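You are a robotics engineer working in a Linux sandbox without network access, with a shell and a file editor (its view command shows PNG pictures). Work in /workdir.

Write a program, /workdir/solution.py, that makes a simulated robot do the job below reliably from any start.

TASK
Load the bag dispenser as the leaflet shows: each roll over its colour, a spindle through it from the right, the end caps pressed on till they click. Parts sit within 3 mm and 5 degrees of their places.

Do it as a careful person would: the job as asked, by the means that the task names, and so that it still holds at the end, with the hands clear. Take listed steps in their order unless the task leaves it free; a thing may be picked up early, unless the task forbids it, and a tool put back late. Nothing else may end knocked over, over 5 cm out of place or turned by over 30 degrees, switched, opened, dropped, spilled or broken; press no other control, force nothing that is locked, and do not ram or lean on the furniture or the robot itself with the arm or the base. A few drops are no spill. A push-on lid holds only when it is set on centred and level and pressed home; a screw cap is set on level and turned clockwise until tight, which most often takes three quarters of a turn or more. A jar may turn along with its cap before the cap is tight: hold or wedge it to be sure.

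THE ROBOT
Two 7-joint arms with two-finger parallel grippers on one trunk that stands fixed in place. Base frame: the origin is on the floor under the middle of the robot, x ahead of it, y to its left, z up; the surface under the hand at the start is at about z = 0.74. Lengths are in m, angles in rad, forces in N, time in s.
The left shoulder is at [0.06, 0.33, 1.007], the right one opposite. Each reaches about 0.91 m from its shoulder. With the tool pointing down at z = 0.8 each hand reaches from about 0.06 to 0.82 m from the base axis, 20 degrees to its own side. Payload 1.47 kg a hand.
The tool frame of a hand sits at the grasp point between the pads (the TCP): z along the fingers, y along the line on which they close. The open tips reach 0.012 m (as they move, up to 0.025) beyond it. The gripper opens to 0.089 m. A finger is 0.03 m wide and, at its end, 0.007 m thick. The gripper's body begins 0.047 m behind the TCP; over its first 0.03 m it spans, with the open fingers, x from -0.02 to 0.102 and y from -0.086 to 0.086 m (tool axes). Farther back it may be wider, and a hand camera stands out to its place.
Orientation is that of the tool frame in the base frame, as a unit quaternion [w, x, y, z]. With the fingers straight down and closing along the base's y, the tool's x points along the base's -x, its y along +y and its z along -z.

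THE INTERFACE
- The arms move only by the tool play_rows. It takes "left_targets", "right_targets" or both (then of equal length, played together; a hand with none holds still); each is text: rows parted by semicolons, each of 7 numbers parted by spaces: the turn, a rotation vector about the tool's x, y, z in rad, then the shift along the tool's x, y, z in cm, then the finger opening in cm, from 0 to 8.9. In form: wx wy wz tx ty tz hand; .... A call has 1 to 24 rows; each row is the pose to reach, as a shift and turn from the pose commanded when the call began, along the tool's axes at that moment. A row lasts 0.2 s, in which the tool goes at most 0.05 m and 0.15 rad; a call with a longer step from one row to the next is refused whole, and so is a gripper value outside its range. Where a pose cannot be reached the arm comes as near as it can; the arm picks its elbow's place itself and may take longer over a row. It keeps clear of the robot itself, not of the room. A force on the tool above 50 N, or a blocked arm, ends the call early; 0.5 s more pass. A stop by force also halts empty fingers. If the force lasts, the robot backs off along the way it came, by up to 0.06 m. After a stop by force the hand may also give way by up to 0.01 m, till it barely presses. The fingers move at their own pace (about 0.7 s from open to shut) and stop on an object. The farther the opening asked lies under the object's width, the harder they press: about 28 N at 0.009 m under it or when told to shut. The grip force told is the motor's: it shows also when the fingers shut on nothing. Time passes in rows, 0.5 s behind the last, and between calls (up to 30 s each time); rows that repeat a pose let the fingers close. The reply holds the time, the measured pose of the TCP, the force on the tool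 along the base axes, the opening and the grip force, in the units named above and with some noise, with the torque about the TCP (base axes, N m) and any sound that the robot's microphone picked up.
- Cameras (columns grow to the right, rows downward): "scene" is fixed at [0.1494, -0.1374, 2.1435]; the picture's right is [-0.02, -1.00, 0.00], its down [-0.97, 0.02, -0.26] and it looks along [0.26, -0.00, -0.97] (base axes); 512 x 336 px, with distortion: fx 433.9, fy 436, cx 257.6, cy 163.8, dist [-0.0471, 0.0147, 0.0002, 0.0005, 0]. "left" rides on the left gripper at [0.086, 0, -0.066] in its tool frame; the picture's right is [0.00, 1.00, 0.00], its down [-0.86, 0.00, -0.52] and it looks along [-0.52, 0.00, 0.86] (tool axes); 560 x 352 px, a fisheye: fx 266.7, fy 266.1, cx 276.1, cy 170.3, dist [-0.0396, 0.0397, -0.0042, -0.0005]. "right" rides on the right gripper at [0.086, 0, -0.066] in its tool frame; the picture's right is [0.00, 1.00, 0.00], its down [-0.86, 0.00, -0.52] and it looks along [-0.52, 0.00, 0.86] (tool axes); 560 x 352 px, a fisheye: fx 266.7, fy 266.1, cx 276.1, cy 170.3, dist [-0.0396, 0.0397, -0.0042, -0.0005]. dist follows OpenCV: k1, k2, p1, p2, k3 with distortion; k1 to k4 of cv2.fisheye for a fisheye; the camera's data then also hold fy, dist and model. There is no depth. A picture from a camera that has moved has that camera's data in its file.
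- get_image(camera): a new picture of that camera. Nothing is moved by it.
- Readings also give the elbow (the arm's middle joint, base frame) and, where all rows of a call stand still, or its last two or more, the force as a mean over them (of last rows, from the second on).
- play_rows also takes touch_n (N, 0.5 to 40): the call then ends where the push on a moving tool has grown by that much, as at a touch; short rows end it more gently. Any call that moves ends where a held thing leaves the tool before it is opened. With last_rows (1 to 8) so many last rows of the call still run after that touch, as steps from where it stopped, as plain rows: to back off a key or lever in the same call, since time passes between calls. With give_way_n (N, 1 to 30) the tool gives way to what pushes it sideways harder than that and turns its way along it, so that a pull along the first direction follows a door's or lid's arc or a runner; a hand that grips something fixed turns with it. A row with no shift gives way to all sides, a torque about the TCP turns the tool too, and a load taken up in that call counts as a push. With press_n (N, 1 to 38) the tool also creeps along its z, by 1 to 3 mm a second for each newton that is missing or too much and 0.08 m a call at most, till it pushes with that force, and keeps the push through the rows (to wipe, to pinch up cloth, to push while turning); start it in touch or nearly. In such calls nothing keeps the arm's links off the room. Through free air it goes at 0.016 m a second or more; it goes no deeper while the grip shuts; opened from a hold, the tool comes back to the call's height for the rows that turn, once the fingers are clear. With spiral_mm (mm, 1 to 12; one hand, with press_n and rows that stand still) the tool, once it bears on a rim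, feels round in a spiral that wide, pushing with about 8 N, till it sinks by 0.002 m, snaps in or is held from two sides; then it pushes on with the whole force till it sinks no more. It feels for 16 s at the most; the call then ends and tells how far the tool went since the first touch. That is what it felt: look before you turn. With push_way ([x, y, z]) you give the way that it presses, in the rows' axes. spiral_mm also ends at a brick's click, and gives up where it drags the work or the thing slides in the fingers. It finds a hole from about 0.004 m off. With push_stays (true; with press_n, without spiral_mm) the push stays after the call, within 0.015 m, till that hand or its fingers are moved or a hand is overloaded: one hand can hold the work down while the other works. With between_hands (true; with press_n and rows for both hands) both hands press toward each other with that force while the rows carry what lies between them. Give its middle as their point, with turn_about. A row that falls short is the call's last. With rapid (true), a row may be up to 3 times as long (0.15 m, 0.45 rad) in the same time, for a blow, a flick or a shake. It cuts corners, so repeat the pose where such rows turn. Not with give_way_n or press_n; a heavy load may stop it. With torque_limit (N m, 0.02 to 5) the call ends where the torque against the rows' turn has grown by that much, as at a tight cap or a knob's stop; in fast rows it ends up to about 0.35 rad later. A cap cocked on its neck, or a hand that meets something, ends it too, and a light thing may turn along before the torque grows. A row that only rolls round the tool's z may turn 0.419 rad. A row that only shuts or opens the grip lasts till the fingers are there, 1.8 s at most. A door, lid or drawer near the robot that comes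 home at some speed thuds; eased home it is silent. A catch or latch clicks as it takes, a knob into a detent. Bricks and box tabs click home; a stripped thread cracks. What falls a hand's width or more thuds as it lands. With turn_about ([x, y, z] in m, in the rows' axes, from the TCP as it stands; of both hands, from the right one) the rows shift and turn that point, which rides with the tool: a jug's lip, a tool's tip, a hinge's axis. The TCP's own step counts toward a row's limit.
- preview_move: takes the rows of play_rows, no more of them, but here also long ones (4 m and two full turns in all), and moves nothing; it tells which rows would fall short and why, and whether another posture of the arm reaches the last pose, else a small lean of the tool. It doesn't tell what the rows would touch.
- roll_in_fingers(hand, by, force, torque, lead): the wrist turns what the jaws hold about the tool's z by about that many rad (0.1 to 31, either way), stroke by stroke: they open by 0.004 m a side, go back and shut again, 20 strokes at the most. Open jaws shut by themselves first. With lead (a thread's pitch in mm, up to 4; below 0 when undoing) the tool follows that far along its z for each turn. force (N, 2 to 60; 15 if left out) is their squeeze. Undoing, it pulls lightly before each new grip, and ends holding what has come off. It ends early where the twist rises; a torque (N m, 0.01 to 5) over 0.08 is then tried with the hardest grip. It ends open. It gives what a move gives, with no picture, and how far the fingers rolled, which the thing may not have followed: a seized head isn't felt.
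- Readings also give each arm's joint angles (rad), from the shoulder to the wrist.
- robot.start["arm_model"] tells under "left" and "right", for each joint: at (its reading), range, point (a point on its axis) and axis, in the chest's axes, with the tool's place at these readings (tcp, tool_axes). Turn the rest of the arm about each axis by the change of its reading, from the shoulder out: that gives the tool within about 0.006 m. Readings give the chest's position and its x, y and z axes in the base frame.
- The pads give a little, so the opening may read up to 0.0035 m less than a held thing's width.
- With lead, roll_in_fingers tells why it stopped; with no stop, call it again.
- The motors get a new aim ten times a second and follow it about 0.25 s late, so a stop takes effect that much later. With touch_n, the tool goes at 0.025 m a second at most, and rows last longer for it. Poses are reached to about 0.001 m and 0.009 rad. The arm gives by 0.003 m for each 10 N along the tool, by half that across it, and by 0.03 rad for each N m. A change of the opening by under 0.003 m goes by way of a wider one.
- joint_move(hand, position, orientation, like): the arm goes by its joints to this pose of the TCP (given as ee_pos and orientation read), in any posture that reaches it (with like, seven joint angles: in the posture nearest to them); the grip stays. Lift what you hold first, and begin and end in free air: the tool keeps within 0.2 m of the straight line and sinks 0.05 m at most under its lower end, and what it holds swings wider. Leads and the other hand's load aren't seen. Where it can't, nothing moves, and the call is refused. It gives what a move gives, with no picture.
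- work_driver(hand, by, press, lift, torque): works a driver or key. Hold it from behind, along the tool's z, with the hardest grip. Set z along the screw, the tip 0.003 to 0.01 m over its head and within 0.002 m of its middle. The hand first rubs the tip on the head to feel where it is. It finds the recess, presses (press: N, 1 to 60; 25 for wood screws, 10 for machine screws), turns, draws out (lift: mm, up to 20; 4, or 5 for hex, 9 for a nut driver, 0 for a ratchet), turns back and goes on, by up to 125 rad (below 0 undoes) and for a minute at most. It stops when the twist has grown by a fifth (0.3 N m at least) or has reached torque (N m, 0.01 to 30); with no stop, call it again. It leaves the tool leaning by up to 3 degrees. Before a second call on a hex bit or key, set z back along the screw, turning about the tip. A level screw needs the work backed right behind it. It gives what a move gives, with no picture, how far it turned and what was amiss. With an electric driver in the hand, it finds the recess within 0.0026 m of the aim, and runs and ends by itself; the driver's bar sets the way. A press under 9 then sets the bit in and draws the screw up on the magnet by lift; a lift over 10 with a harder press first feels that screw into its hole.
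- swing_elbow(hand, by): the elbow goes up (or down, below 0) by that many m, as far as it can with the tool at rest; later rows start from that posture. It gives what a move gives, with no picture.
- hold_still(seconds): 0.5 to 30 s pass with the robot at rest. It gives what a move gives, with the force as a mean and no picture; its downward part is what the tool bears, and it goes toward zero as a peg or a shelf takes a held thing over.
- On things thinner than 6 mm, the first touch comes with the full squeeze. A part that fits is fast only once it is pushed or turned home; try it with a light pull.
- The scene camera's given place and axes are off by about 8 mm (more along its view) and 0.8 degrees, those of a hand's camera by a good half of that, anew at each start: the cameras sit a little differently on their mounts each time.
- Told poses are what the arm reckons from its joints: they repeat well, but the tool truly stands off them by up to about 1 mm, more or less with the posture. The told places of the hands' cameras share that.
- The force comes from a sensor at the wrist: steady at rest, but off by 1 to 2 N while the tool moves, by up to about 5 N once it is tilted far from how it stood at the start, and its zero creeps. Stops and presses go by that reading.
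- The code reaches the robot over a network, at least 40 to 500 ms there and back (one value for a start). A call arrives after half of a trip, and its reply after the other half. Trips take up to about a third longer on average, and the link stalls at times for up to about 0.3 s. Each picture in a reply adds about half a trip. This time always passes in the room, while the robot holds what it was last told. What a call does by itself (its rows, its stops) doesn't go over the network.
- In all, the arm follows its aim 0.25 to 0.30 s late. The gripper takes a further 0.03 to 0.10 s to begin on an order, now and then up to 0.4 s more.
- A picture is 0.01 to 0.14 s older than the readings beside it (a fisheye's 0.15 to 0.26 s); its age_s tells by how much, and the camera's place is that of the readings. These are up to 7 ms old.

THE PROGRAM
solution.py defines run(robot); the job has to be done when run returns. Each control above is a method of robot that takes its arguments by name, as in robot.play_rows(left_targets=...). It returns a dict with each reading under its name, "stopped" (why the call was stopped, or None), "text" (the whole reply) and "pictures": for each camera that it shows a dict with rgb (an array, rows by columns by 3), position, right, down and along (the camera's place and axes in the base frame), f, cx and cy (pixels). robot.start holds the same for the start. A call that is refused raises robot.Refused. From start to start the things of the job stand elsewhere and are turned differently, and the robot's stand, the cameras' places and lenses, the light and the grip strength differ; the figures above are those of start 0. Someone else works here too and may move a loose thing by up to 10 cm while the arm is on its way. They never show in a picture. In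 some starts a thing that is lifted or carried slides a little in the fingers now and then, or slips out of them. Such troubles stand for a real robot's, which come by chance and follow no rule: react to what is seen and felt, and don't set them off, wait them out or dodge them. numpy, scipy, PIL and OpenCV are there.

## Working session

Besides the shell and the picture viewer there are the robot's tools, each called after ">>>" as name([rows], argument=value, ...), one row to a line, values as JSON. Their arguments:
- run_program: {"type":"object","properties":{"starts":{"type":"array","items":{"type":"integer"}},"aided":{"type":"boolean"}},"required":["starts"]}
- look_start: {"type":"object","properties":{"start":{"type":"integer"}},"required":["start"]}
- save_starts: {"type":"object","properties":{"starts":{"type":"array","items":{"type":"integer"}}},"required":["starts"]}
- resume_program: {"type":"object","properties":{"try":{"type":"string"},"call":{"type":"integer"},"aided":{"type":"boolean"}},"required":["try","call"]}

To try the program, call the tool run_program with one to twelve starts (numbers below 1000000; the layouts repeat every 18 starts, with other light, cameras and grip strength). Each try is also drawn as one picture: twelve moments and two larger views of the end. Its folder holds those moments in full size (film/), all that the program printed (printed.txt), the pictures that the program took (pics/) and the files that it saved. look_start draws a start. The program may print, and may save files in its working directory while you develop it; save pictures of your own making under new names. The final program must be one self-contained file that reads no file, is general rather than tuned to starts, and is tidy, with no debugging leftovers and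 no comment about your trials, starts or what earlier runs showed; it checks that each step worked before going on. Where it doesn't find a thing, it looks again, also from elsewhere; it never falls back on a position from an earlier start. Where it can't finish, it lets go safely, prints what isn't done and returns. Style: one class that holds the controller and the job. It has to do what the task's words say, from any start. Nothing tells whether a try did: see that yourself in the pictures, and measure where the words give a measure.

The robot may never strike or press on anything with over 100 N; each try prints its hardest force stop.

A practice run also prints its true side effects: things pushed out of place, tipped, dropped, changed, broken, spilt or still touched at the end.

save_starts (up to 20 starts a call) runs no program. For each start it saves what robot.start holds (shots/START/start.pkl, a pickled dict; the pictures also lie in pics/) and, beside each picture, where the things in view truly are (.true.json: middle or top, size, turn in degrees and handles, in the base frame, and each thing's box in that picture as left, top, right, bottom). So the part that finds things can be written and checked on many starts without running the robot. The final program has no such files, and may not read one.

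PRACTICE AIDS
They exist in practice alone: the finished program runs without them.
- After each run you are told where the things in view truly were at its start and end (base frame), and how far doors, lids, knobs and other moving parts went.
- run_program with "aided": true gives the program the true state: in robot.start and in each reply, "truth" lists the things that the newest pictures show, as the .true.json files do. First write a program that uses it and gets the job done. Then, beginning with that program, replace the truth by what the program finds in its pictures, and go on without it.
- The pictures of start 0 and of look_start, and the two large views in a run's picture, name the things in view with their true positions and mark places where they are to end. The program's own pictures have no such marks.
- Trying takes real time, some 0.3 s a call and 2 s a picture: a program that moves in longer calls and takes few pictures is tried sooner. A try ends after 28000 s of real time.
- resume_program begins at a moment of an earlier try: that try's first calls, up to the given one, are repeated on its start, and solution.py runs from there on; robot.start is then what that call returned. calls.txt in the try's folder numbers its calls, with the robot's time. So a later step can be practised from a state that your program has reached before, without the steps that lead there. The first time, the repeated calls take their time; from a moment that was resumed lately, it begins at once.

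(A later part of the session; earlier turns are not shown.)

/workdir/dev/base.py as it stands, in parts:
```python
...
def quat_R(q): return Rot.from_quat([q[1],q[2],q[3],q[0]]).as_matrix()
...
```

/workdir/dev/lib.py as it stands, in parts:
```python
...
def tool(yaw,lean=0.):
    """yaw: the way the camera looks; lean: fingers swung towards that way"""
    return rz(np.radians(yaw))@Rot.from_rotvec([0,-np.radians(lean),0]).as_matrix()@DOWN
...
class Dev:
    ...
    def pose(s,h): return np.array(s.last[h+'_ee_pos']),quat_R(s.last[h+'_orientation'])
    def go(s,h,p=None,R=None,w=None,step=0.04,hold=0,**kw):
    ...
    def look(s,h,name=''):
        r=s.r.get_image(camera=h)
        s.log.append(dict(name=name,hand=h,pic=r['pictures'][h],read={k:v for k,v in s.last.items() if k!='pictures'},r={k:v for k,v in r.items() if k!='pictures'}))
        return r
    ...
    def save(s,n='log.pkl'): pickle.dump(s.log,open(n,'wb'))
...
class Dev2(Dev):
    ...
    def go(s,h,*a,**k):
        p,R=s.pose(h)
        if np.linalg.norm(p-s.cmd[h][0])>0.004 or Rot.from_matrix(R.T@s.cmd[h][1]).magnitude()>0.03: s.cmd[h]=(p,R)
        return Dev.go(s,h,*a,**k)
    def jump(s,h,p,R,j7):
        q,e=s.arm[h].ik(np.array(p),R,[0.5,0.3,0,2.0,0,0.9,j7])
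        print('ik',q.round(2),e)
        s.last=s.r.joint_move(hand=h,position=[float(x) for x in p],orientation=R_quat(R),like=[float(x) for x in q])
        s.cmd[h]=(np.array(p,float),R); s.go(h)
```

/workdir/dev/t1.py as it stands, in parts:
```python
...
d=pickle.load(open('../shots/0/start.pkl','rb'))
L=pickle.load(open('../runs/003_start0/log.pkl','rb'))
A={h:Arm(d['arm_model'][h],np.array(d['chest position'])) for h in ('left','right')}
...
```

View /workdir/v/a.png

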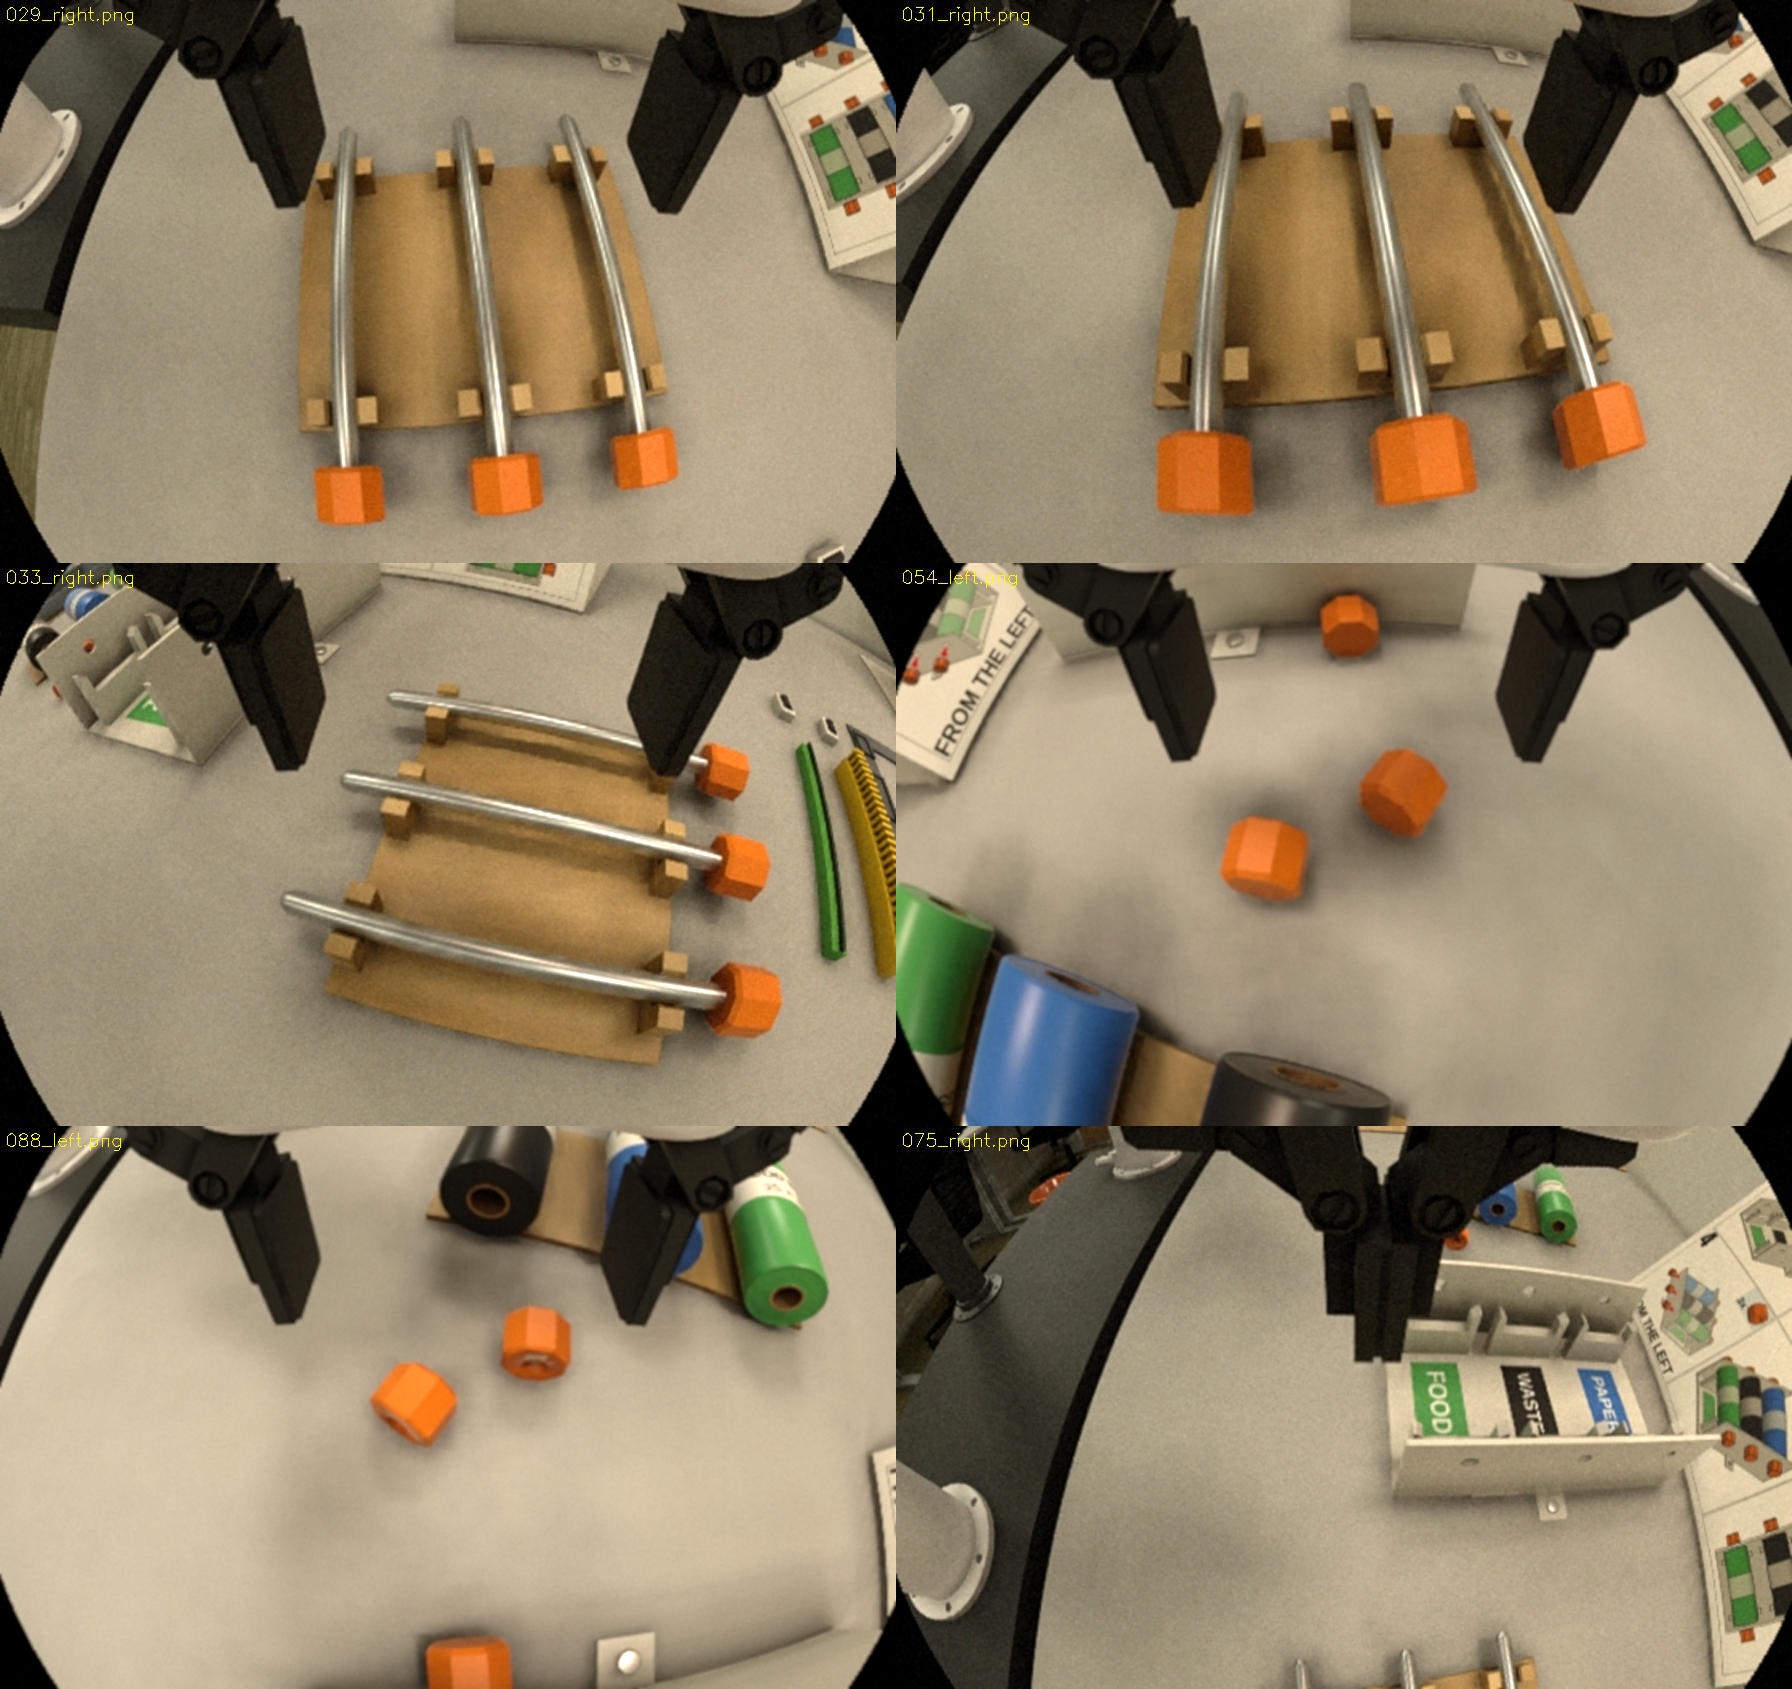

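View /workdir/v/b.png

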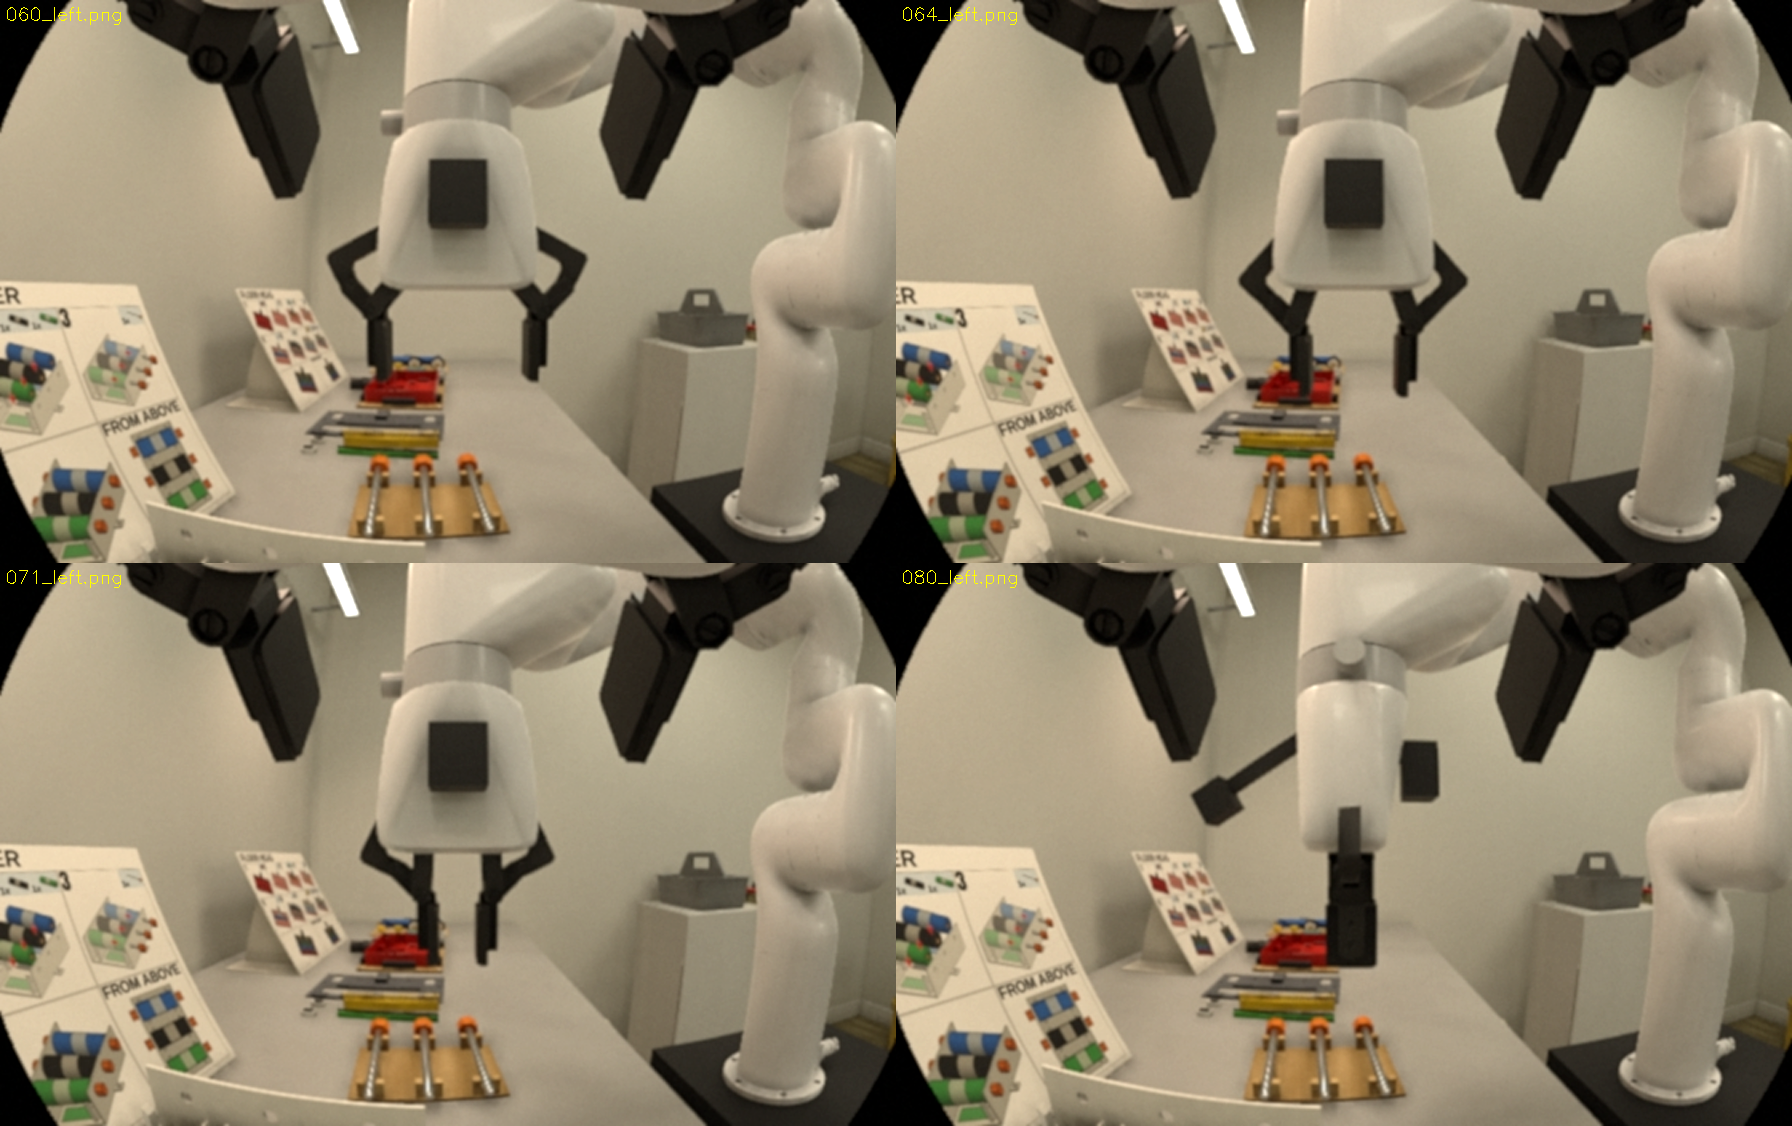

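```bash
cd /workdir/dev; cat > cam.py <<'EOF'
import numpy as np, cv2, pickle
from scipy.spatial.transform import Rotation as Rot
from scipy.optimize import least_squares
from scipy import ndimage as ndi
class Cam:
    def __init__(s,pic):
        s.pic=pic; s.rgb=pic['rgb']; s.p0=np.array(pic['position'],float)
        s.R0=Rot.from_matrix(np.array([pic['right'],pic['down'],pic['along']]).T).as_matrix()
        s.f=np.array([pic['f'],pic['fy']]); s.c=np.array([pic['cx'],pic['cy']]); s.k=np.array(pic['dist']); s.fish=pic['model']=='fisheye'
        s.set(np.zeros(6))
    def set(s,m):
        s.p=s.p0+s.R0@m[:3]; s.R=s.R0@Rot.from_rotvec(m[3:6]).as_matrix()
    def proj(s,X):
        Y=(np.asarray(X)-s.p)@s.R; r=np.hypot(Y[...,0],Y[...,1])+1e-12; k=s.k
        if s.fish:
            t=np.arctan2(r,Y[...,2]); t2=t*t; d=t*(1+t2*(k[0]+t2*(k[1]+t2*(k[2]+t2*k[3]))))
            return Y[...,:2]*(d/r)[...,None]*s.f+s.c
        x=Y[...,:2]/Y[...,2:]; r2=(x**2).sum(-1,keepdims=True)
        return x*(1+k[0]*r2+k[1]*r2*r2)*s.f+s.c
    def ray(s,uv):
        x=(np.asarray(uv,float)-s.c)/s.f; d=np.hypot(x[...,0],x[...,1])+1e-12; t=d.copy(); k=s.k
        for _ in range(8):
            t2=t*t; t=d/(1+t2*(k[0]+t2*(k[1]+(t2*(k[2]+t2*k[3]) if s.fish else 0))))
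        if not s.fish: t=np.arctan(t)
        return np.concatenate([x*(np.sin(t)/d)[...,None],np.cos(t)[...,None]],-1)@s.R.T
    def hit(s,uv,z):
        r=s.ray(uv); return s.p+r*((z-s.p[2])/r[...,2])[...,None]
def edge_search(img,uv,n,reach,pol=0):
    t=np.arange(-reach-1,reach+1.01,0.25)
    P=uv[:,None]+n[:,None]*t[None,:,None]
    tang=n[:,::-1]*[1,-1]
    v=sum(ndi.map_coordinates(img,[(P+tang[:,None]*o)[...,1],(P+tang[:,None]*o)[...,0]],order=1,mode='nearest') for o in (-1,0,1))/3
    g=ndi.gaussian_filter1d(v,2.5,axis=1,order=1)*4
    g=np.abs(g) if np.all(pol==0) else g*pol
    i=np.argmax(g[:,4:-4],1)+4; j=np.arange(len(i)); a,b,c=g[j,i-1],g[j,i],g[j,i+1]
    off=t[i]+0.25*np.clip(0.5*(a-c)/np.minimum(a-2*b+c,-1e-9),-1,1)
    return uv+n*off[:,None],np.where((b>=a)&(b>=c),b,0)
EOF
cat > ba.py <<'EOF'
from cam import *
L=pickle.load(open('../runs/003_start0/log.pkl','rb'))[3:5]+pickle.load(open('../runs/004_start0/log.pkl','rb'))
sel=[0,1,2,3,4,10,11,15,16]
V=[(L[i]['hand'],Cam(L[i]['pic'])) for i in sel]
def frame(x): return Rot.from_rotvec([0,0,x[2]]).as_matrix(),np.array([x[0],x[1],0])
# x: X,Y,yaw,z,pitch,hw,hl, mountR(6), mountL(6)
c=V[0][1]
for uv in ([560-459/1.6,352-(985-563)/1.6],[560-459/1.6,352-(873-563)/1.6],[560-459/1.6,352-(785-563)/1.6]): print(c.hit(uv,0.744))
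pts=[]
for k in (-1,0,1):
    for s in np.linspace(-.8,.8,9):
        pts+=[(k,1,s,1,0),(k,-1,s,-1,0)]
    for s in np.linspace(-.7,.7,5):
        pts+=[(k,s,1,0,1),(k,s,-1,0,-1)]
pts=np.array(pts)
def model(x,out=0):
    R,t=frame(x)
    return np.c_[pts[:,0]*x[4]+pts[:,1]*x[5]+out*pts[:,3],pts[:,2]*x[6]+out*pts[:,4],np.full(len(pts),x[3])]@R.T+t
a=c.hit([560-459/1.6,352-(985-563)/1.6],0.744); b=c.hit([560-459/1.6,352-(785-563)/1.6],0.744)
x=np.r_[(a+b)[:2]/2,np.arctan2((b-a)[1],(b-a)[0]),0.744,np.linalg.norm(b-a)/2,0.02,0.038,np.zeros(15)]
def setm(x):
    for h,c in V: c.set(x[7:13] if h=='right' else x[13:19])
for reach in (9,7,5,3,2,2):
    setm(x); obs=[]
    for h,c in V:
        g=c.rgb[...,0].astype(float)
        uv=c.proj(model(x)); tg=c.proj(model(x)+0.001*np.c_[-pts[:,4],pts[:,3],0*pts[:,0]]@frame(x)[0].T)-uv
        n=tg[:,::-1]*[1,-1]; n/=np.linalg.norm(n,axis=1)[:,None]; n*=np.sign(((c.proj(model(x,0.001))-uv)*n).sum(1))[:,None]
        e,s=edge_search(g,uv,n,reach,1); obs.append((e,n,s>8))
    def res(x,per=False):
        setm(x); M=model(x)
        r=[((c.proj(M)-e)*n).sum(1)[ok]+x[19+(h=='left')] for (h,c),(e,n,ok) in zip(V,obs)]
        if per: return r
        return np.r_[np.concatenate(r),x[7:10]/0.01,x[13:16]/0.01,x[10:13]/0.02,x[16:19]/0.02,x[19:]*0.3]
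    x=least_squares(res,x,loss='cauchy',f_scale=0.4,x_scale=np.r_[np.full(19,0.001),1,1,1]).x
    print(x[:7].round(4),x[7:13].round(4),x[13:19].round(4),x[19:].round(2))
print([(len(r),np.median(np.abs(r)).round(2)) for r in res(x,True)])
pickle.dump(x,open('x0.pkl','wb'))
EOF
python3 ba.py
```

```text
[ 0.48120577 -0.18202267  0.744     ]
[ 0.55976788 -0.18213913  0.744     ]
[ 0.63879623 -0.18239145  0.744     ]
[ 0.5597 -0.1756  0.0045  0.7467  0.0783  0.0203  0.0383] [ 0.0073  0.0016  0.0008 -0.0013 -0.0002 -0.012 ] [ 0.0003 -0.0042 -0.008  -0.011   0.0006 -0.0015] [-0.37 -0.55  0.  ]
[ 0.5597 -0.1756  0.0046  0.7467  0.0783  0.0203  0.0382] [ 0.0071  0.0015  0.0009 -0.0018  0.0002 -0.0124] [ 0.0003 -0.004  -0.0079 -0.0103  0.0007 -0.0019] [-0.37 -0.55  0.  ]
[ 0.5598 -0.1756  0.0045  0.7467  0.0783  0.0202  0.0382] [ 0.0071  0.0015  0.0009 -0.0017  0.0001 -0.0123] [ 0.0004 -0.0041 -0.0079 -0.0106  0.0006 -0.0019] [-0.37 -0.55  0.  ]
[ 0.5598 -0.1756  0.0045  0.7467  0.0783  0.0202  0.0382] [ 0.0072  0.0015  0.0009 -0.0016  0.0001 -0.0122] [ 0.0004 -0.0041 -0.0079 -0.0106  0.0005 -0.0018] [-0.37 -0.55  0.  ]
[ 0.5598 -0.1756  0.0044  0.7467  0.0783  0.0202  0.0382] [ 0.0071  0.0015  0.0009 -0.0016  0.0001 -0.0122] [ 0.0004 -0.0041 -0.0078 -0.0107  0.0005 -0.0018] [-0.37 -0.55  0.  ]
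[ 0.5598 -0.1756  0.0044  0.7467  0.0783  0.0202  0.0382] [ 0.0072  0.0015  0.0009 -0.0016  0.0001 -0.0122] [ 0.0004 -0.0041 -0.0078 -0.0107  0.0005 -0.0018] [-0.37 -0.55  0.  ]
[(84, np.float64(0.2)), (84, np.float64(0.15)), (84, np.float64(0.14)), (84, np.float64(0.17)), (69, np.float64(0.17)), (76, np.float64(0.07)), (84, np.float64(0.1)), (83, np.float64(0.19)), (56, np.float64(0.14))]
```

```bash
cd /workdir/dev; cat > tri.py <<'EOF'
from cam import *
import glob
L=pickle.load(open('../runs/004_start0/log.pkl','rb'))
names=[f.split('/')[-1][:3] for f in sorted(glob.glob('../runs/004_start0/pics/*.png'))[3:]]
x=pickle.load(open('x0.pkl','rb'))
C={}
for n,l in zip(names,L):
    c=Cam(l['pic']); c.set(x[7:13] if l['hand']=='right' else x[13:19]); C[n]=c; c.read=l['read']
Rd=Rot.from_rotvec([0,0,x[2]]).as_matrix(); td=np.array([x[0],x[1],0.74])
def px(u,v): return np.array([559-((u%896+.5)/1.6-.5),351-((v%563+.5)/1.6-.5)])
def tri(*obs):
    A=0;b=0
    for n,u,v in obs:
        r=C[n].ray(px(u,v)); M=np.eye(3)-np.outer(r,r); A=A+M; b=b+M@C[n].p
    X=np.linalg.solve(A,b); return ((X-td)@Rd*1000).round(1),[np.linalg.norm(C[n].proj(X)-px(u,v)).round(1) for n,u,v in obs]
def rect(n,o,a,b,W,H,s):
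    g=np.mgrid[0:H,0:W]; X=np.array(o)+g[1][...,None]*np.array(a)*s+g[0][...,None]*np.array(b)*s
    uv=C[n].proj(X@Rd.T+td).astype(np.float32); im=cv2.remap(C[n].rgb[...,::-1].copy(),uv[...,0],uv[...,1],cv2.INTER_CUBIC)
    return im
if __name__=='__main__':
    print('R hole0',tri(('012',1186,331),('014',418,968),('017',1032,944),('019',255,1451)))
    print('R hole1',tri(('012',1365,333),('014',637,964),('017',1198,965),('019',459,1456)))
    print('R hole2',tri(('012',1538,333),('014',788,946),('017',1421,970),('019',661,1453)))
    print('L hole0',tri(('012',1255,216),('014',436,857),('017',1167,857)))
    print('L hole1',tri(('012',1360,216),('014',549,859),('017',1271,857)))
    print('L hole2',tri(('012',1463,217),('014',651,860),('017',1386,858)))
    print('R top front',tri(('012',1101,288),('014',299,909),('017',967,893),('019',169,1396),('007',222,461)))
    print('R top back',tri(('012',1621,293),('014',850,902),('017',1540,912),('007',707,461)))
    print('R bottom front',tri(('012',1142,414),('014',326,1080),('017',1009,1040),('019',195,1568)))
    print('L top front',tri(('012',1203,190),('014',377,828),('017',1118,827)))
    for n in ('012','014','017','019'): print(C[n].p)
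EOF
python3 tri.py
```

```text
R hole0 (array([-78.1, -78.9,  60.2]), [np.float64(0.2), np.float64(1.7), np.float64(0.9), np.float64(1.3)])
R hole1 (array([ -0. , -78.1,  60. ]), [np.float64(1.1), np.float64(1.0), np.float64(1.3), np.float64(0.9)])
R hole2 (array([ 77.6, -79.6,  61.2]), [np.float64(0.2), np.float64(1.5), np.float64(0.6), np.float64(1.0)])
L hole0 (array([-77.3,  72.8,  59.9]), [np.float64(0.4), np.float64(0.8), np.float64(1.0)])
L hole1 (array([ 0.5, 74.2, 59.9]), [np.float64(0.7), np.float64(0.5), np.float64(0.3)])
L hole2 (array([78.6, 72.6, 61.1]), [np.float64(0.6), np.float64(0.3), np.float64(0.4)])
R top front (array([-118.2,  -78.4,   80.6]), [np.float64(0.9), np.float64(0.8), np.float64(1.3), np.float64(1.1), np.float64(0.5)])
R top back (array([118.9, -78.5,  80.9]), [np.float64(0.5), np.float64(0.9), np.float64(0.4), np.float64(0.8)])
R bottom front (array([-117.7,  -79.7,    2.9]), [np.float64(1.2), np.float64(1.3), np.float64(2.6), np.float64(0.3)])
L top front (array([-116.6,   71.9,   81.2]), [np.float64(1.1), np.float64(0.9), np.float64(0.5)])
[ 0.55324965 -0.39986585  0.90187425]
[ 0.49284487 -0.37994029  0.8718094 ]
[ 0.61234432 -0.38014438  0.8720104 ]
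[ 0.55754897 -0.40005692  0.83674223]
```

```bash
cd /workdir/dev; cat > t2.py <<'EOF'
from tri import *
def grid(im,s,o0,o1,sg1=1):
    im=np.clip(im*1.35,0,255).astype(np.uint8)
    H,W=im.shape[:2]
    for a in range(-300,300,10):
        u=int(round((a/1000-o0)/s)); v=int(round((a/1000-o1)/s*sg1))
        if 0<=u<W: cv2.line(im,(u,0),(u,8),(0,0,255),1); cv2.putText(im,str(a),(u-10,20),0,0.35,(0,0,255)) if a%20==0 else 0
        if 0<=v<H: cv2.line(im,(0,v),(8,v),(0,0,255),1); cv2.putText(im,str(a),(10,v+4),0,0.35,(0,0,255))
    return im
s=0.0002
a=grid(rect('019',[-.13,-.0785,.09],[1,0,0],[0,0,-1],1300,250,s),s,-.13,.09,-1)
b=grid(rect('010',[-.13,.050,.07],[1,0,0],[0,0,-1],1300,350,s),s,-.13,.07,-1)
c=grid(rect('007',[-.13,.09,.036],[1,0,0],[0,-1,0],1300,900,s),s,-.13,.09,-1)
cv2.imwrite('../v/a.png',np.vstack([a,b,c]))
EOF
python3 t2.py
```

```text
(no output)
```

View /workdir/v/a.png

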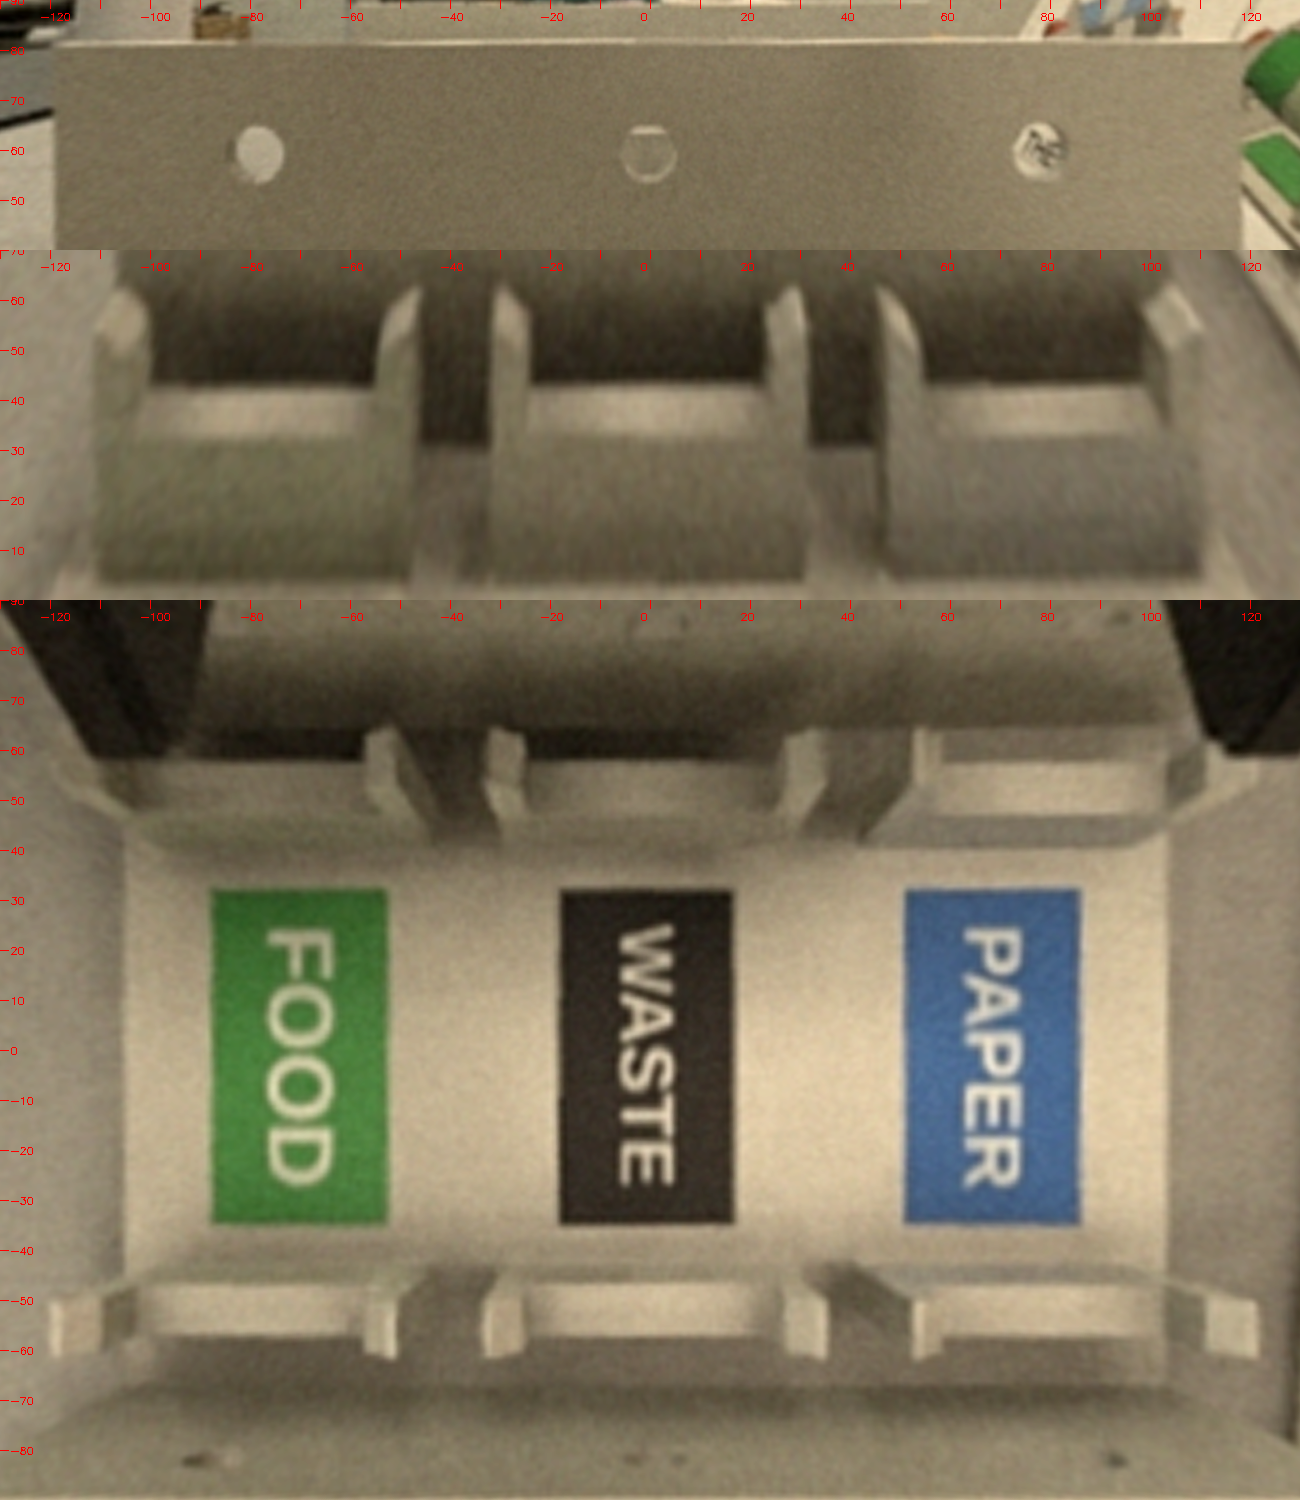

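```bash
cd /workdir/dev; cat > t3.py <<'EOF'
from tri import *
from base import quat_R
def r2(n,a,s=0.0004):
    c=C[n]; p=np.array(c.read['right_ee_pos']); R=quat_R(c.read['right_orientation'])
    g=np.mgrid[0:600,0:560]; X=np.zeros((600,560,3)); X[...,a]=g[1]*s-(.112 if a else .08); X[...,2]=g[0]*s-.2
    uv=c.proj(X@R.T+p).astype(np.float32); im=cv2.remap(c.rgb[...,::-1].copy(),uv[...,0],uv[...,1],cv2.INTER_CUBIC)
    im=(255*(im/255)**0.6).astype(np.uint8)
    for k in range(-200,200,20):
        u=int(round((k/1000+(.112 if a else .08))/s)); v=int(round((k/1000+.2)/s))
        o=im.copy(); cv2.line(o,(u,0),(u,600),(0,0,255),1); cv2.line(o,(0,v),(600,v),(0,0,255),1); im=cv2.addWeighted(o,.3,im,.7,0)
        cv2.putText(im,str(k),(u-10,12),0,0.35,(255,0,0)); cv2.putText(im,str(k),(2,v+4),0,0.35,(255,0,0))
    return im
cv2.imwrite('../v/a.png',np.vstack([np.hstack([r2('060',1),r2('064',1),r2('067',1)]),np.hstack([r2('071',1),r2('074',1),r2('080',0)])]))
EOF
python3 t3.py
```

```text
(no output)
```

View /workdir/v/a.png

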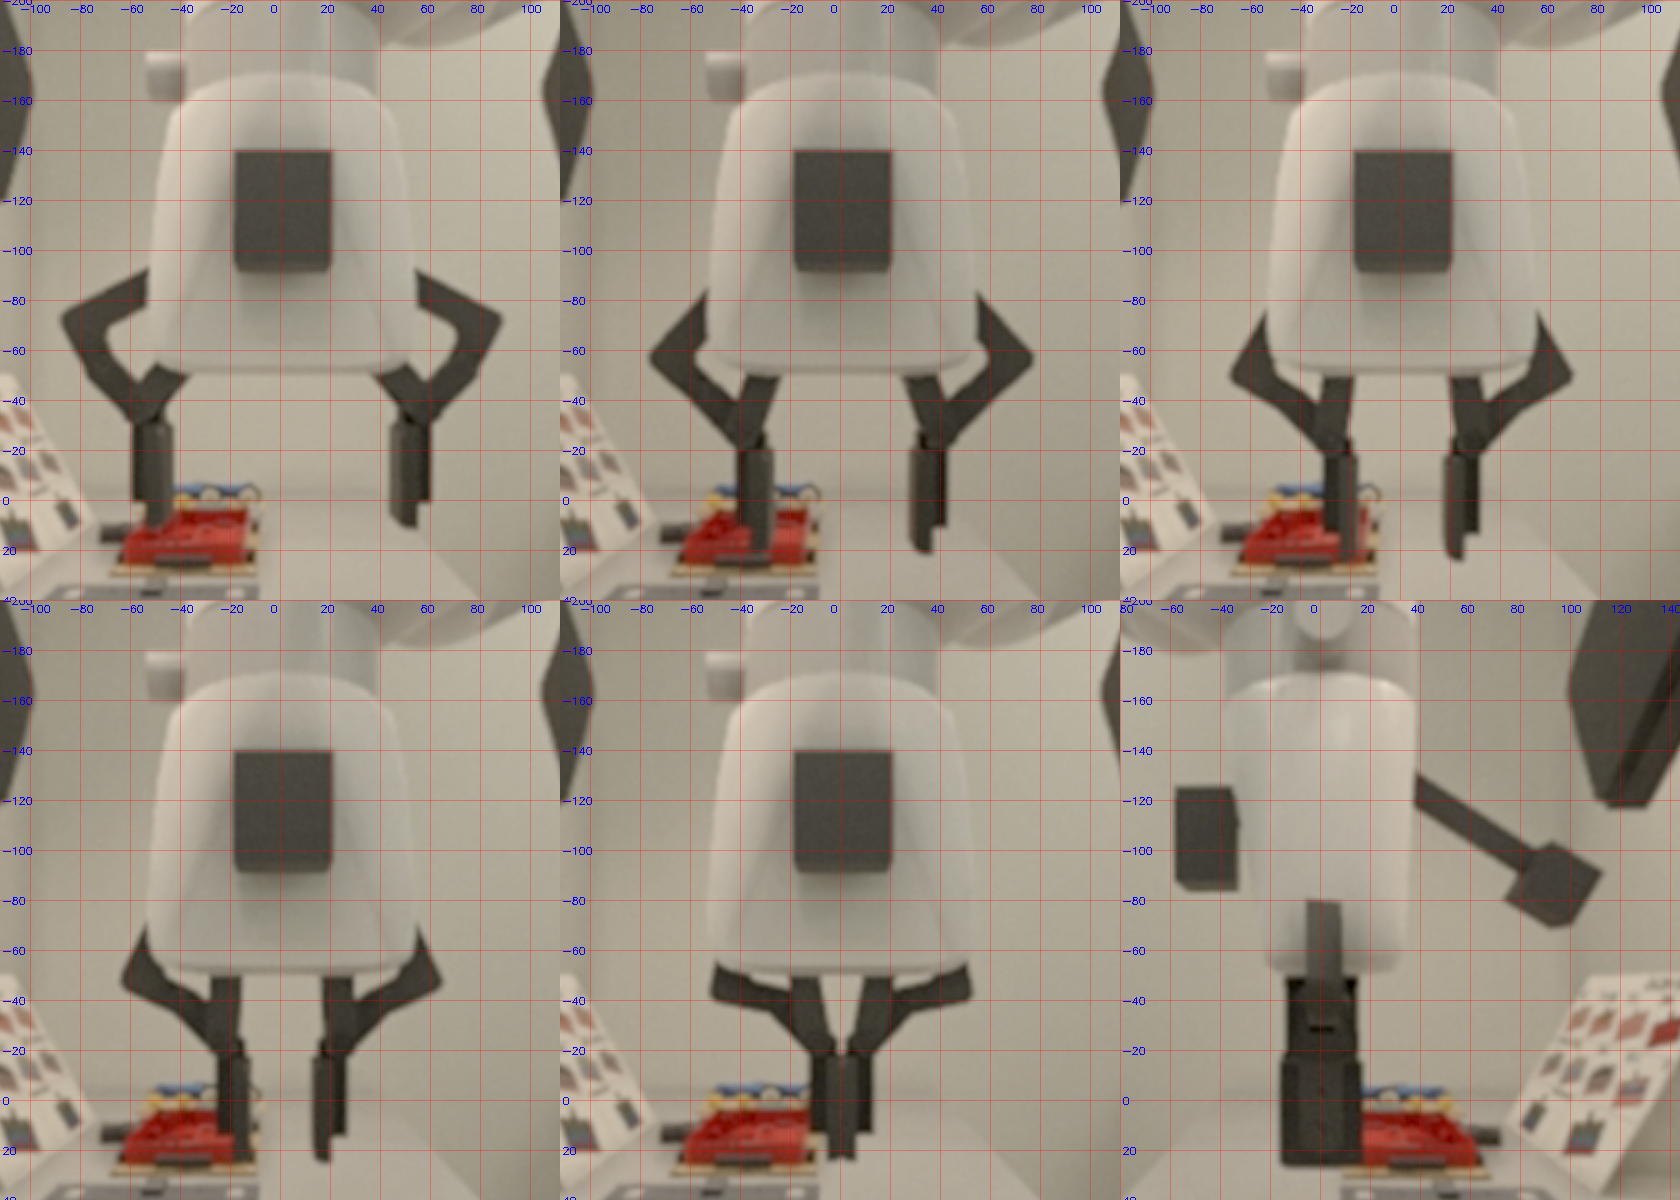

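```bash
cd /workdir/dev; cat > t4.py <<'EOF'
from cam import *
import json
def plan(c,z,x0=0.25,x1=0.95,y0=-0.7,y1=0.45,s=0.002):
    gx,gy=np.meshgrid(np.arange(x0,x1,s),np.arange(y0,y1,s),indexing='ij')
    uv=c.proj(np.dstack([gx,gy,0*gx+z])).astype(np.float32)
    return cv2.remap(c.rgb,uv[...,0],uv[...,1],cv2.INTER_LINEAR).astype(np.float32)
out={}
for i in range(18):
    d=pickle.load(open(f'../shots/{i}/start.pkl','rb')); c=Cam(d['pictures']['right'])
    im=plan(c,0.746)[...,0]; im=np.log(im+10)
    best=[]
    for a in np.radians(np.arange(-20,20.1,1)):
        gx,gy=np.mgrid[-62:63,-45:46]*0.002; u=gx*np.cos(a)+gy*np.sin(a); v=-gx*np.sin(a)+gy*np.cos(a)
        m=(abs(u)<.114)&(abs(v)<.045); lab=(abs((u+.039)%.078-.039)<.02)&(abs(v)<.038)
        r=cv2.matchTemplate(im,(~lab).astype(np.float32),cv2.TM_CCOEFF_NORMED,mask=m.astype(np.float32)); r[~np.isfinite(r)]=0; r[r>1]=0
        k=np.unravel_index(r.argmax(),r.shape); best.append((r.max(),0.25+(k[0]+62)*.002,-.7+(k[1]+45)*.002,a))
    s,X,Y,a=max(best); out[i]=(X,Y,a)
    seen={}
    for cc in ['scene','right','left']:
        for t in json.load(open(f'../shots/{i}/pics/000_{cc}.true.json'))['things']: seen[(t['name'],tuple(t.get('centre',[])))]=t
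    R=Rot.from_rotvec([0,0,a]).as_matrix()[:2,:2]
    f=lambda n:[(*map(int,((np.array(t['centre'][:2])-[X,Y])@R*1000)),int(t['yaw']-np.degrees(a))) for k,t in sorted(seen.items()) if n in k[0]]
    print(i,'%.2f  %.3f %.3f %4.0f'%(s,X,Y,np.degrees(a)),'caps',f('end cap'),'sp',[x for x in f('spindle')][:3:2],f('leaflet'))
pickle.dump(out,open('disp.pkl','wb'))
EOF
python3 t4.py
```

```text
0 0.81  0.558 -0.182   -1 caps [(-78, 193, 54), (-58, 99, 93), (-32, 219, 81)] sp [(-158, -276, 7), (-40, -262, -173)] [(248, -43, -94)]
1 0.79  0.556 -0.068    0 caps [(-164, 75, 70), (-17, 160, 111), (44, 107, 90)] sp [(-124, -288, 12), (-8, -264, -168)] []
2 0.83  0.548 -0.174    0 caps [(-143, 152, 79), (-45, 128, 56), (50, 169, 113)] sp [(-154, -232, -18), (-41, -268, 162)] []
3 0.80  0.554 -0.182    0 caps [(-122, 143, 100), (8, 218, 54), (137, 171, 76)] sp [(-5, -230, -36), (91, -300, 144)] []
4 0.79  0.604 -0.170    0 caps [(-43, 152, 99), (64, 109, 92), (110, 158, 121)] sp [(-175, -269, -8), (-56, -286, 172)] []
5 0.81  0.602 -0.172    0 caps [(-55, 134, 67), (19, 164, 56), (118, 167, 75)] sp [(-159, -218, -1), (-40, -220, 179)] []
6 0.82  0.606 -0.178    0 caps [(-46, 160, 66), (-32, 116, 120), (64, 188, 71)] sp [(-80, -262, -7), (36, -277, 173)] []
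7 0.80  0.562 -0.126    0 caps [(-103, 155, 50), (73, 103, 106), (93, 192, 102)] sp [(-63, -257, 16), (50, -224, -164)] [(280, 21, -94)]
8 0.80  0.558 -0.128    0 caps [(-189, 45, 95), (0, 133, 96), (59, 185, 53)] sp [(-182, -279, 17), (-69, -243, -162)] [(257, -3, -99)]
9 0.82  0.558 -0.132    0 caps [(-123, 170, 70), (23, 145, 116), (81, 122, 102)] sp [(-112, -282, 33), (-12, -217, -147)] []
10 0.77  0.608 -0.128    0 caps [(-189, 59, 118), (-68, 160, 91), (10, 141, 81)] sp [(-43, -202, -19), (70, -239, 161)] []
11 0.80  0.564 -0.130   -1 caps [(-75, 146, 95), (-29, 202, 115), (130, 61, 58)] sp [(-128, -240, 14), (-13, -212, -166)] []
12 0.80  0.606 -0.174    0 caps [(-79, 108, 95), (6, 197, 93), (54, 146, 70)] sp [(-174, -198, 1), (-54, -196, -179)] []
13 0.82  0.610 -0.178    0 caps [(-193, 85, 59), (-62, 103, 124), (-22, 167, 92)] sp [(-24, -314, 3), (94, -308, -177)] []
14 0.79  0.554 -0.126    1 caps [(-126, 71, 88), (-58, 145, 53), (99, 137, 102)] sp [(-100, -255, 38), (-7, -180, -142)] []
15 0.79  0.602 -0.080    0 caps [(-89, 117, 108), (-37, 146, 114), (179, 57, 62)] sp [(-32, -282, 21), (79, -240, -159)] []
16 0.80  0.556 -0.126    0 caps [(-156, 88, 67), (-81, 166, 121), (108, 127, 87)] sp [(-144, -248, 27), (-38, -194, -153)] []
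17 0.80  0.560 -0.070    1 caps [(-155, 41, 126), (-48, 159, 61), (34, 103, 121)] sp [(-179, -248, -1), (-60, -251, 179)] [(232, -67, -89)]
```

```bash
cd /workdir; cp dev/lib.py solution.py; cat >> solution.py <<'EOF'
def tilt(a): return Rot.from_rotvec([0,-np.radians(a),0]).as_matrix()
def brief(r): print('   >>',r['stopped'],'|',' / '.join(l for l in r['text'].split('\n') if not l.startswith(('left_','right_','chest','left joints','right joints'))),[k for k in r if not k.startswith(('left','right','chest')) and k not in('text','time_s','stopped','truth','pictures')])
def run(robot):
    d=Dev2(robot)
    D=np.array([0.5598,-0.1756,0.74]); Z=np.array([0,0,1.]); Y=np.array([0,1.,0])
    T=robot.start['truth']
    d.jump('right',[0.40,-0.45,1.0],tool(90),1.4)
    d.jump('left',[0.5,0.15,0.97],tool(-90),1.8)
    print(robot.preview_move(left_targets='0 0 0 -20 0 0 8.9;0 0 0 -50 0 0 8.9')); print(robot.preview_move(left_targets='0 0 0 -2 0 0 8.9'))
    for k,col,tl in ((1,'blue',30),(0,'black',15),(-1,'green',0)):
        t=[t for t in T if t['name']==col+' bag roll'][0]; c=np.array(t['centre']); R=tool(t['yaw']-90)
        d.go('left',[*c[:2],0.92],R); d.look('left','roll_above')
        d.go('left',c+0.07*Z,R,w=6.6,hold=1); d.look('left','roll_pre')
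        d.go('left',c+0.010*Z,R,step=0.02); d.go('left',w=0); brief(d.last); d.look('left','roll_held0')
        d.go('left',[*c[:2],0.90]); R=tilt(tl)@tool(-90); g=D+[0.078*k,0,0.0598]-R[:,2]*0.010
        d.go('left',g+0.07*Z,R,hold=1); d.look('left','roll_held')
        d.go('left',g+0.012*Z,R,step=0.01); d.go('left',g-0.004*Z,step=0.004,touch_n=4); brief(d.last)
        d.cmd['left']=d.pose('left'); d.go('left',hold=2)
        d.go('left',w=6.2,hold=3); d.go('left',g-R[:,2]*0.1); r=d.look('left','roll_placed')
        print([(t['name'],t['centre'],t['yaw']) for t in r['truth'] if col in t['name']])
    d.go('left',[0.45,0.2,0.97],tool(-90))
    S=sorted([t for t in T if t['name']=='spindle'],key=lambda t:t['centre'][0])
    for k,t in zip((-1,0,1),S):
        yaw=(t['yaw']+90)%180; a=np.array([np.cos(np.radians(yaw)),np.sin(np.radians(yaw)),0]); c=np.array(t['centre'])-a*0.0845
        R=tool(yaw,20); off=np.array([-0.010,0,0.017]); p=c-R@off
        d.go('right',p+0.15*Z,R,w=8.9); d.go('right',p+0.08*Z,R,hold=1); d.look('right','sp_above')
        d.go('right',p+0.04*Z,R,w=4.5,hold=2); d.look('right','sp_pre')
        d.go('right',p,step=0.01); d.go('right',w=0); d.look('right','sp_held0')
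        d.go('right',p+0.05*Z,step=0.02,hold=1); d.look('right','sp_held1')
        R=tool(90,20); g=D+[0.078*k,-0.0885,0.060]-R@off
        d.go('right',g-Y*0.18+Z*0.06,R,hold=1); d.look('right','sp_held2')
        d.go('right',g-Y*0.18,R,hold=1); d.look('right','sp_front')
        d.go('right',g-Y*0.15,step=0.005,touch_n=5); brief(d.last)
        d.go('right',g-Y*0.025,step=0.02,touch_n=5); brief(d.last)
        d.go('right',g+Y*0.004,step=0.005,touch_n=5); brief(d.last)
        d.go('right',w=4.5,hold=3); d.go('right',g-Y*0.01+0.1*Z); r=d.look('right','sp_placed')
        print([(t['name'],t['centre'],t['yaw']) for t in r['truth'] if 'spindle'==t['name']])
    t=[t for t in T if t['name']=='end cap'][2]; c=np.array(t['centre']); R=tool(t['yaw']-180,10); off=np.array([-0.008,0,0.018]); p=c-R@off
    d.go('left',p+0.15*Z,R,w=8.9); d.go('left',p+0.06*Z,hold=1); d.look('left','cap_above'); d.go('left',p+0.03*Z,w=4.2,hold=2); d.look('left','cap_pre')
    d.go('left',p,step=0.01); d.go('left',w=0); d.look('left','cap_held0'); d.go('left',p+0.06*Z)
    R=tool(-90,10); g=D+[-0.078,0.0885,0.0585]-R@off
    d.go('left',g+Y*0.04,R,hold=1); d.look('left','cap_front')
    Rr=tool(90,10); gr=D+[-0.078,-0.0985,0.0585]-Rr@[-0.0155,0,0.024]
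    d.go('right',gr-Y*0.02+0.05*Z,Rr,w=0); d.go('right',gr-Y*0.01,step=0.02); d.go('right',gr+Y*0.004,step=0.003,touch_n=4); brief(d.last); d.look('right','back')
    d.go('left',g+Y*0.016,R,hold=1); d.look('left','cap_front')
    d.go('left',g-Y*0.002,step=0.003,touch_n=4); brief(d.last)
    for i in range(8):
        d.go('left',d.cmd['left'][0]-Y*0.001,hold=1); brief(d.last); d.go('right',d.cmd['right'][0]+Y*0.0008,hold=1); brief(d.last)
        if abs(d.last['right_ft_force'][1])>32: break
    d.go('left',w=4.2,hold=3); d.go('left',g+0.08*Z+Y*0.02); d.go('right',gr-Y*0.02); r=d.look('left','done')
    print([(t['name'],t['centre'],t['yaw']) for t in r['truth'] if t['name'] in('spindle','end cap')])
    d.save()
EOF
```

```text
(no output)
```

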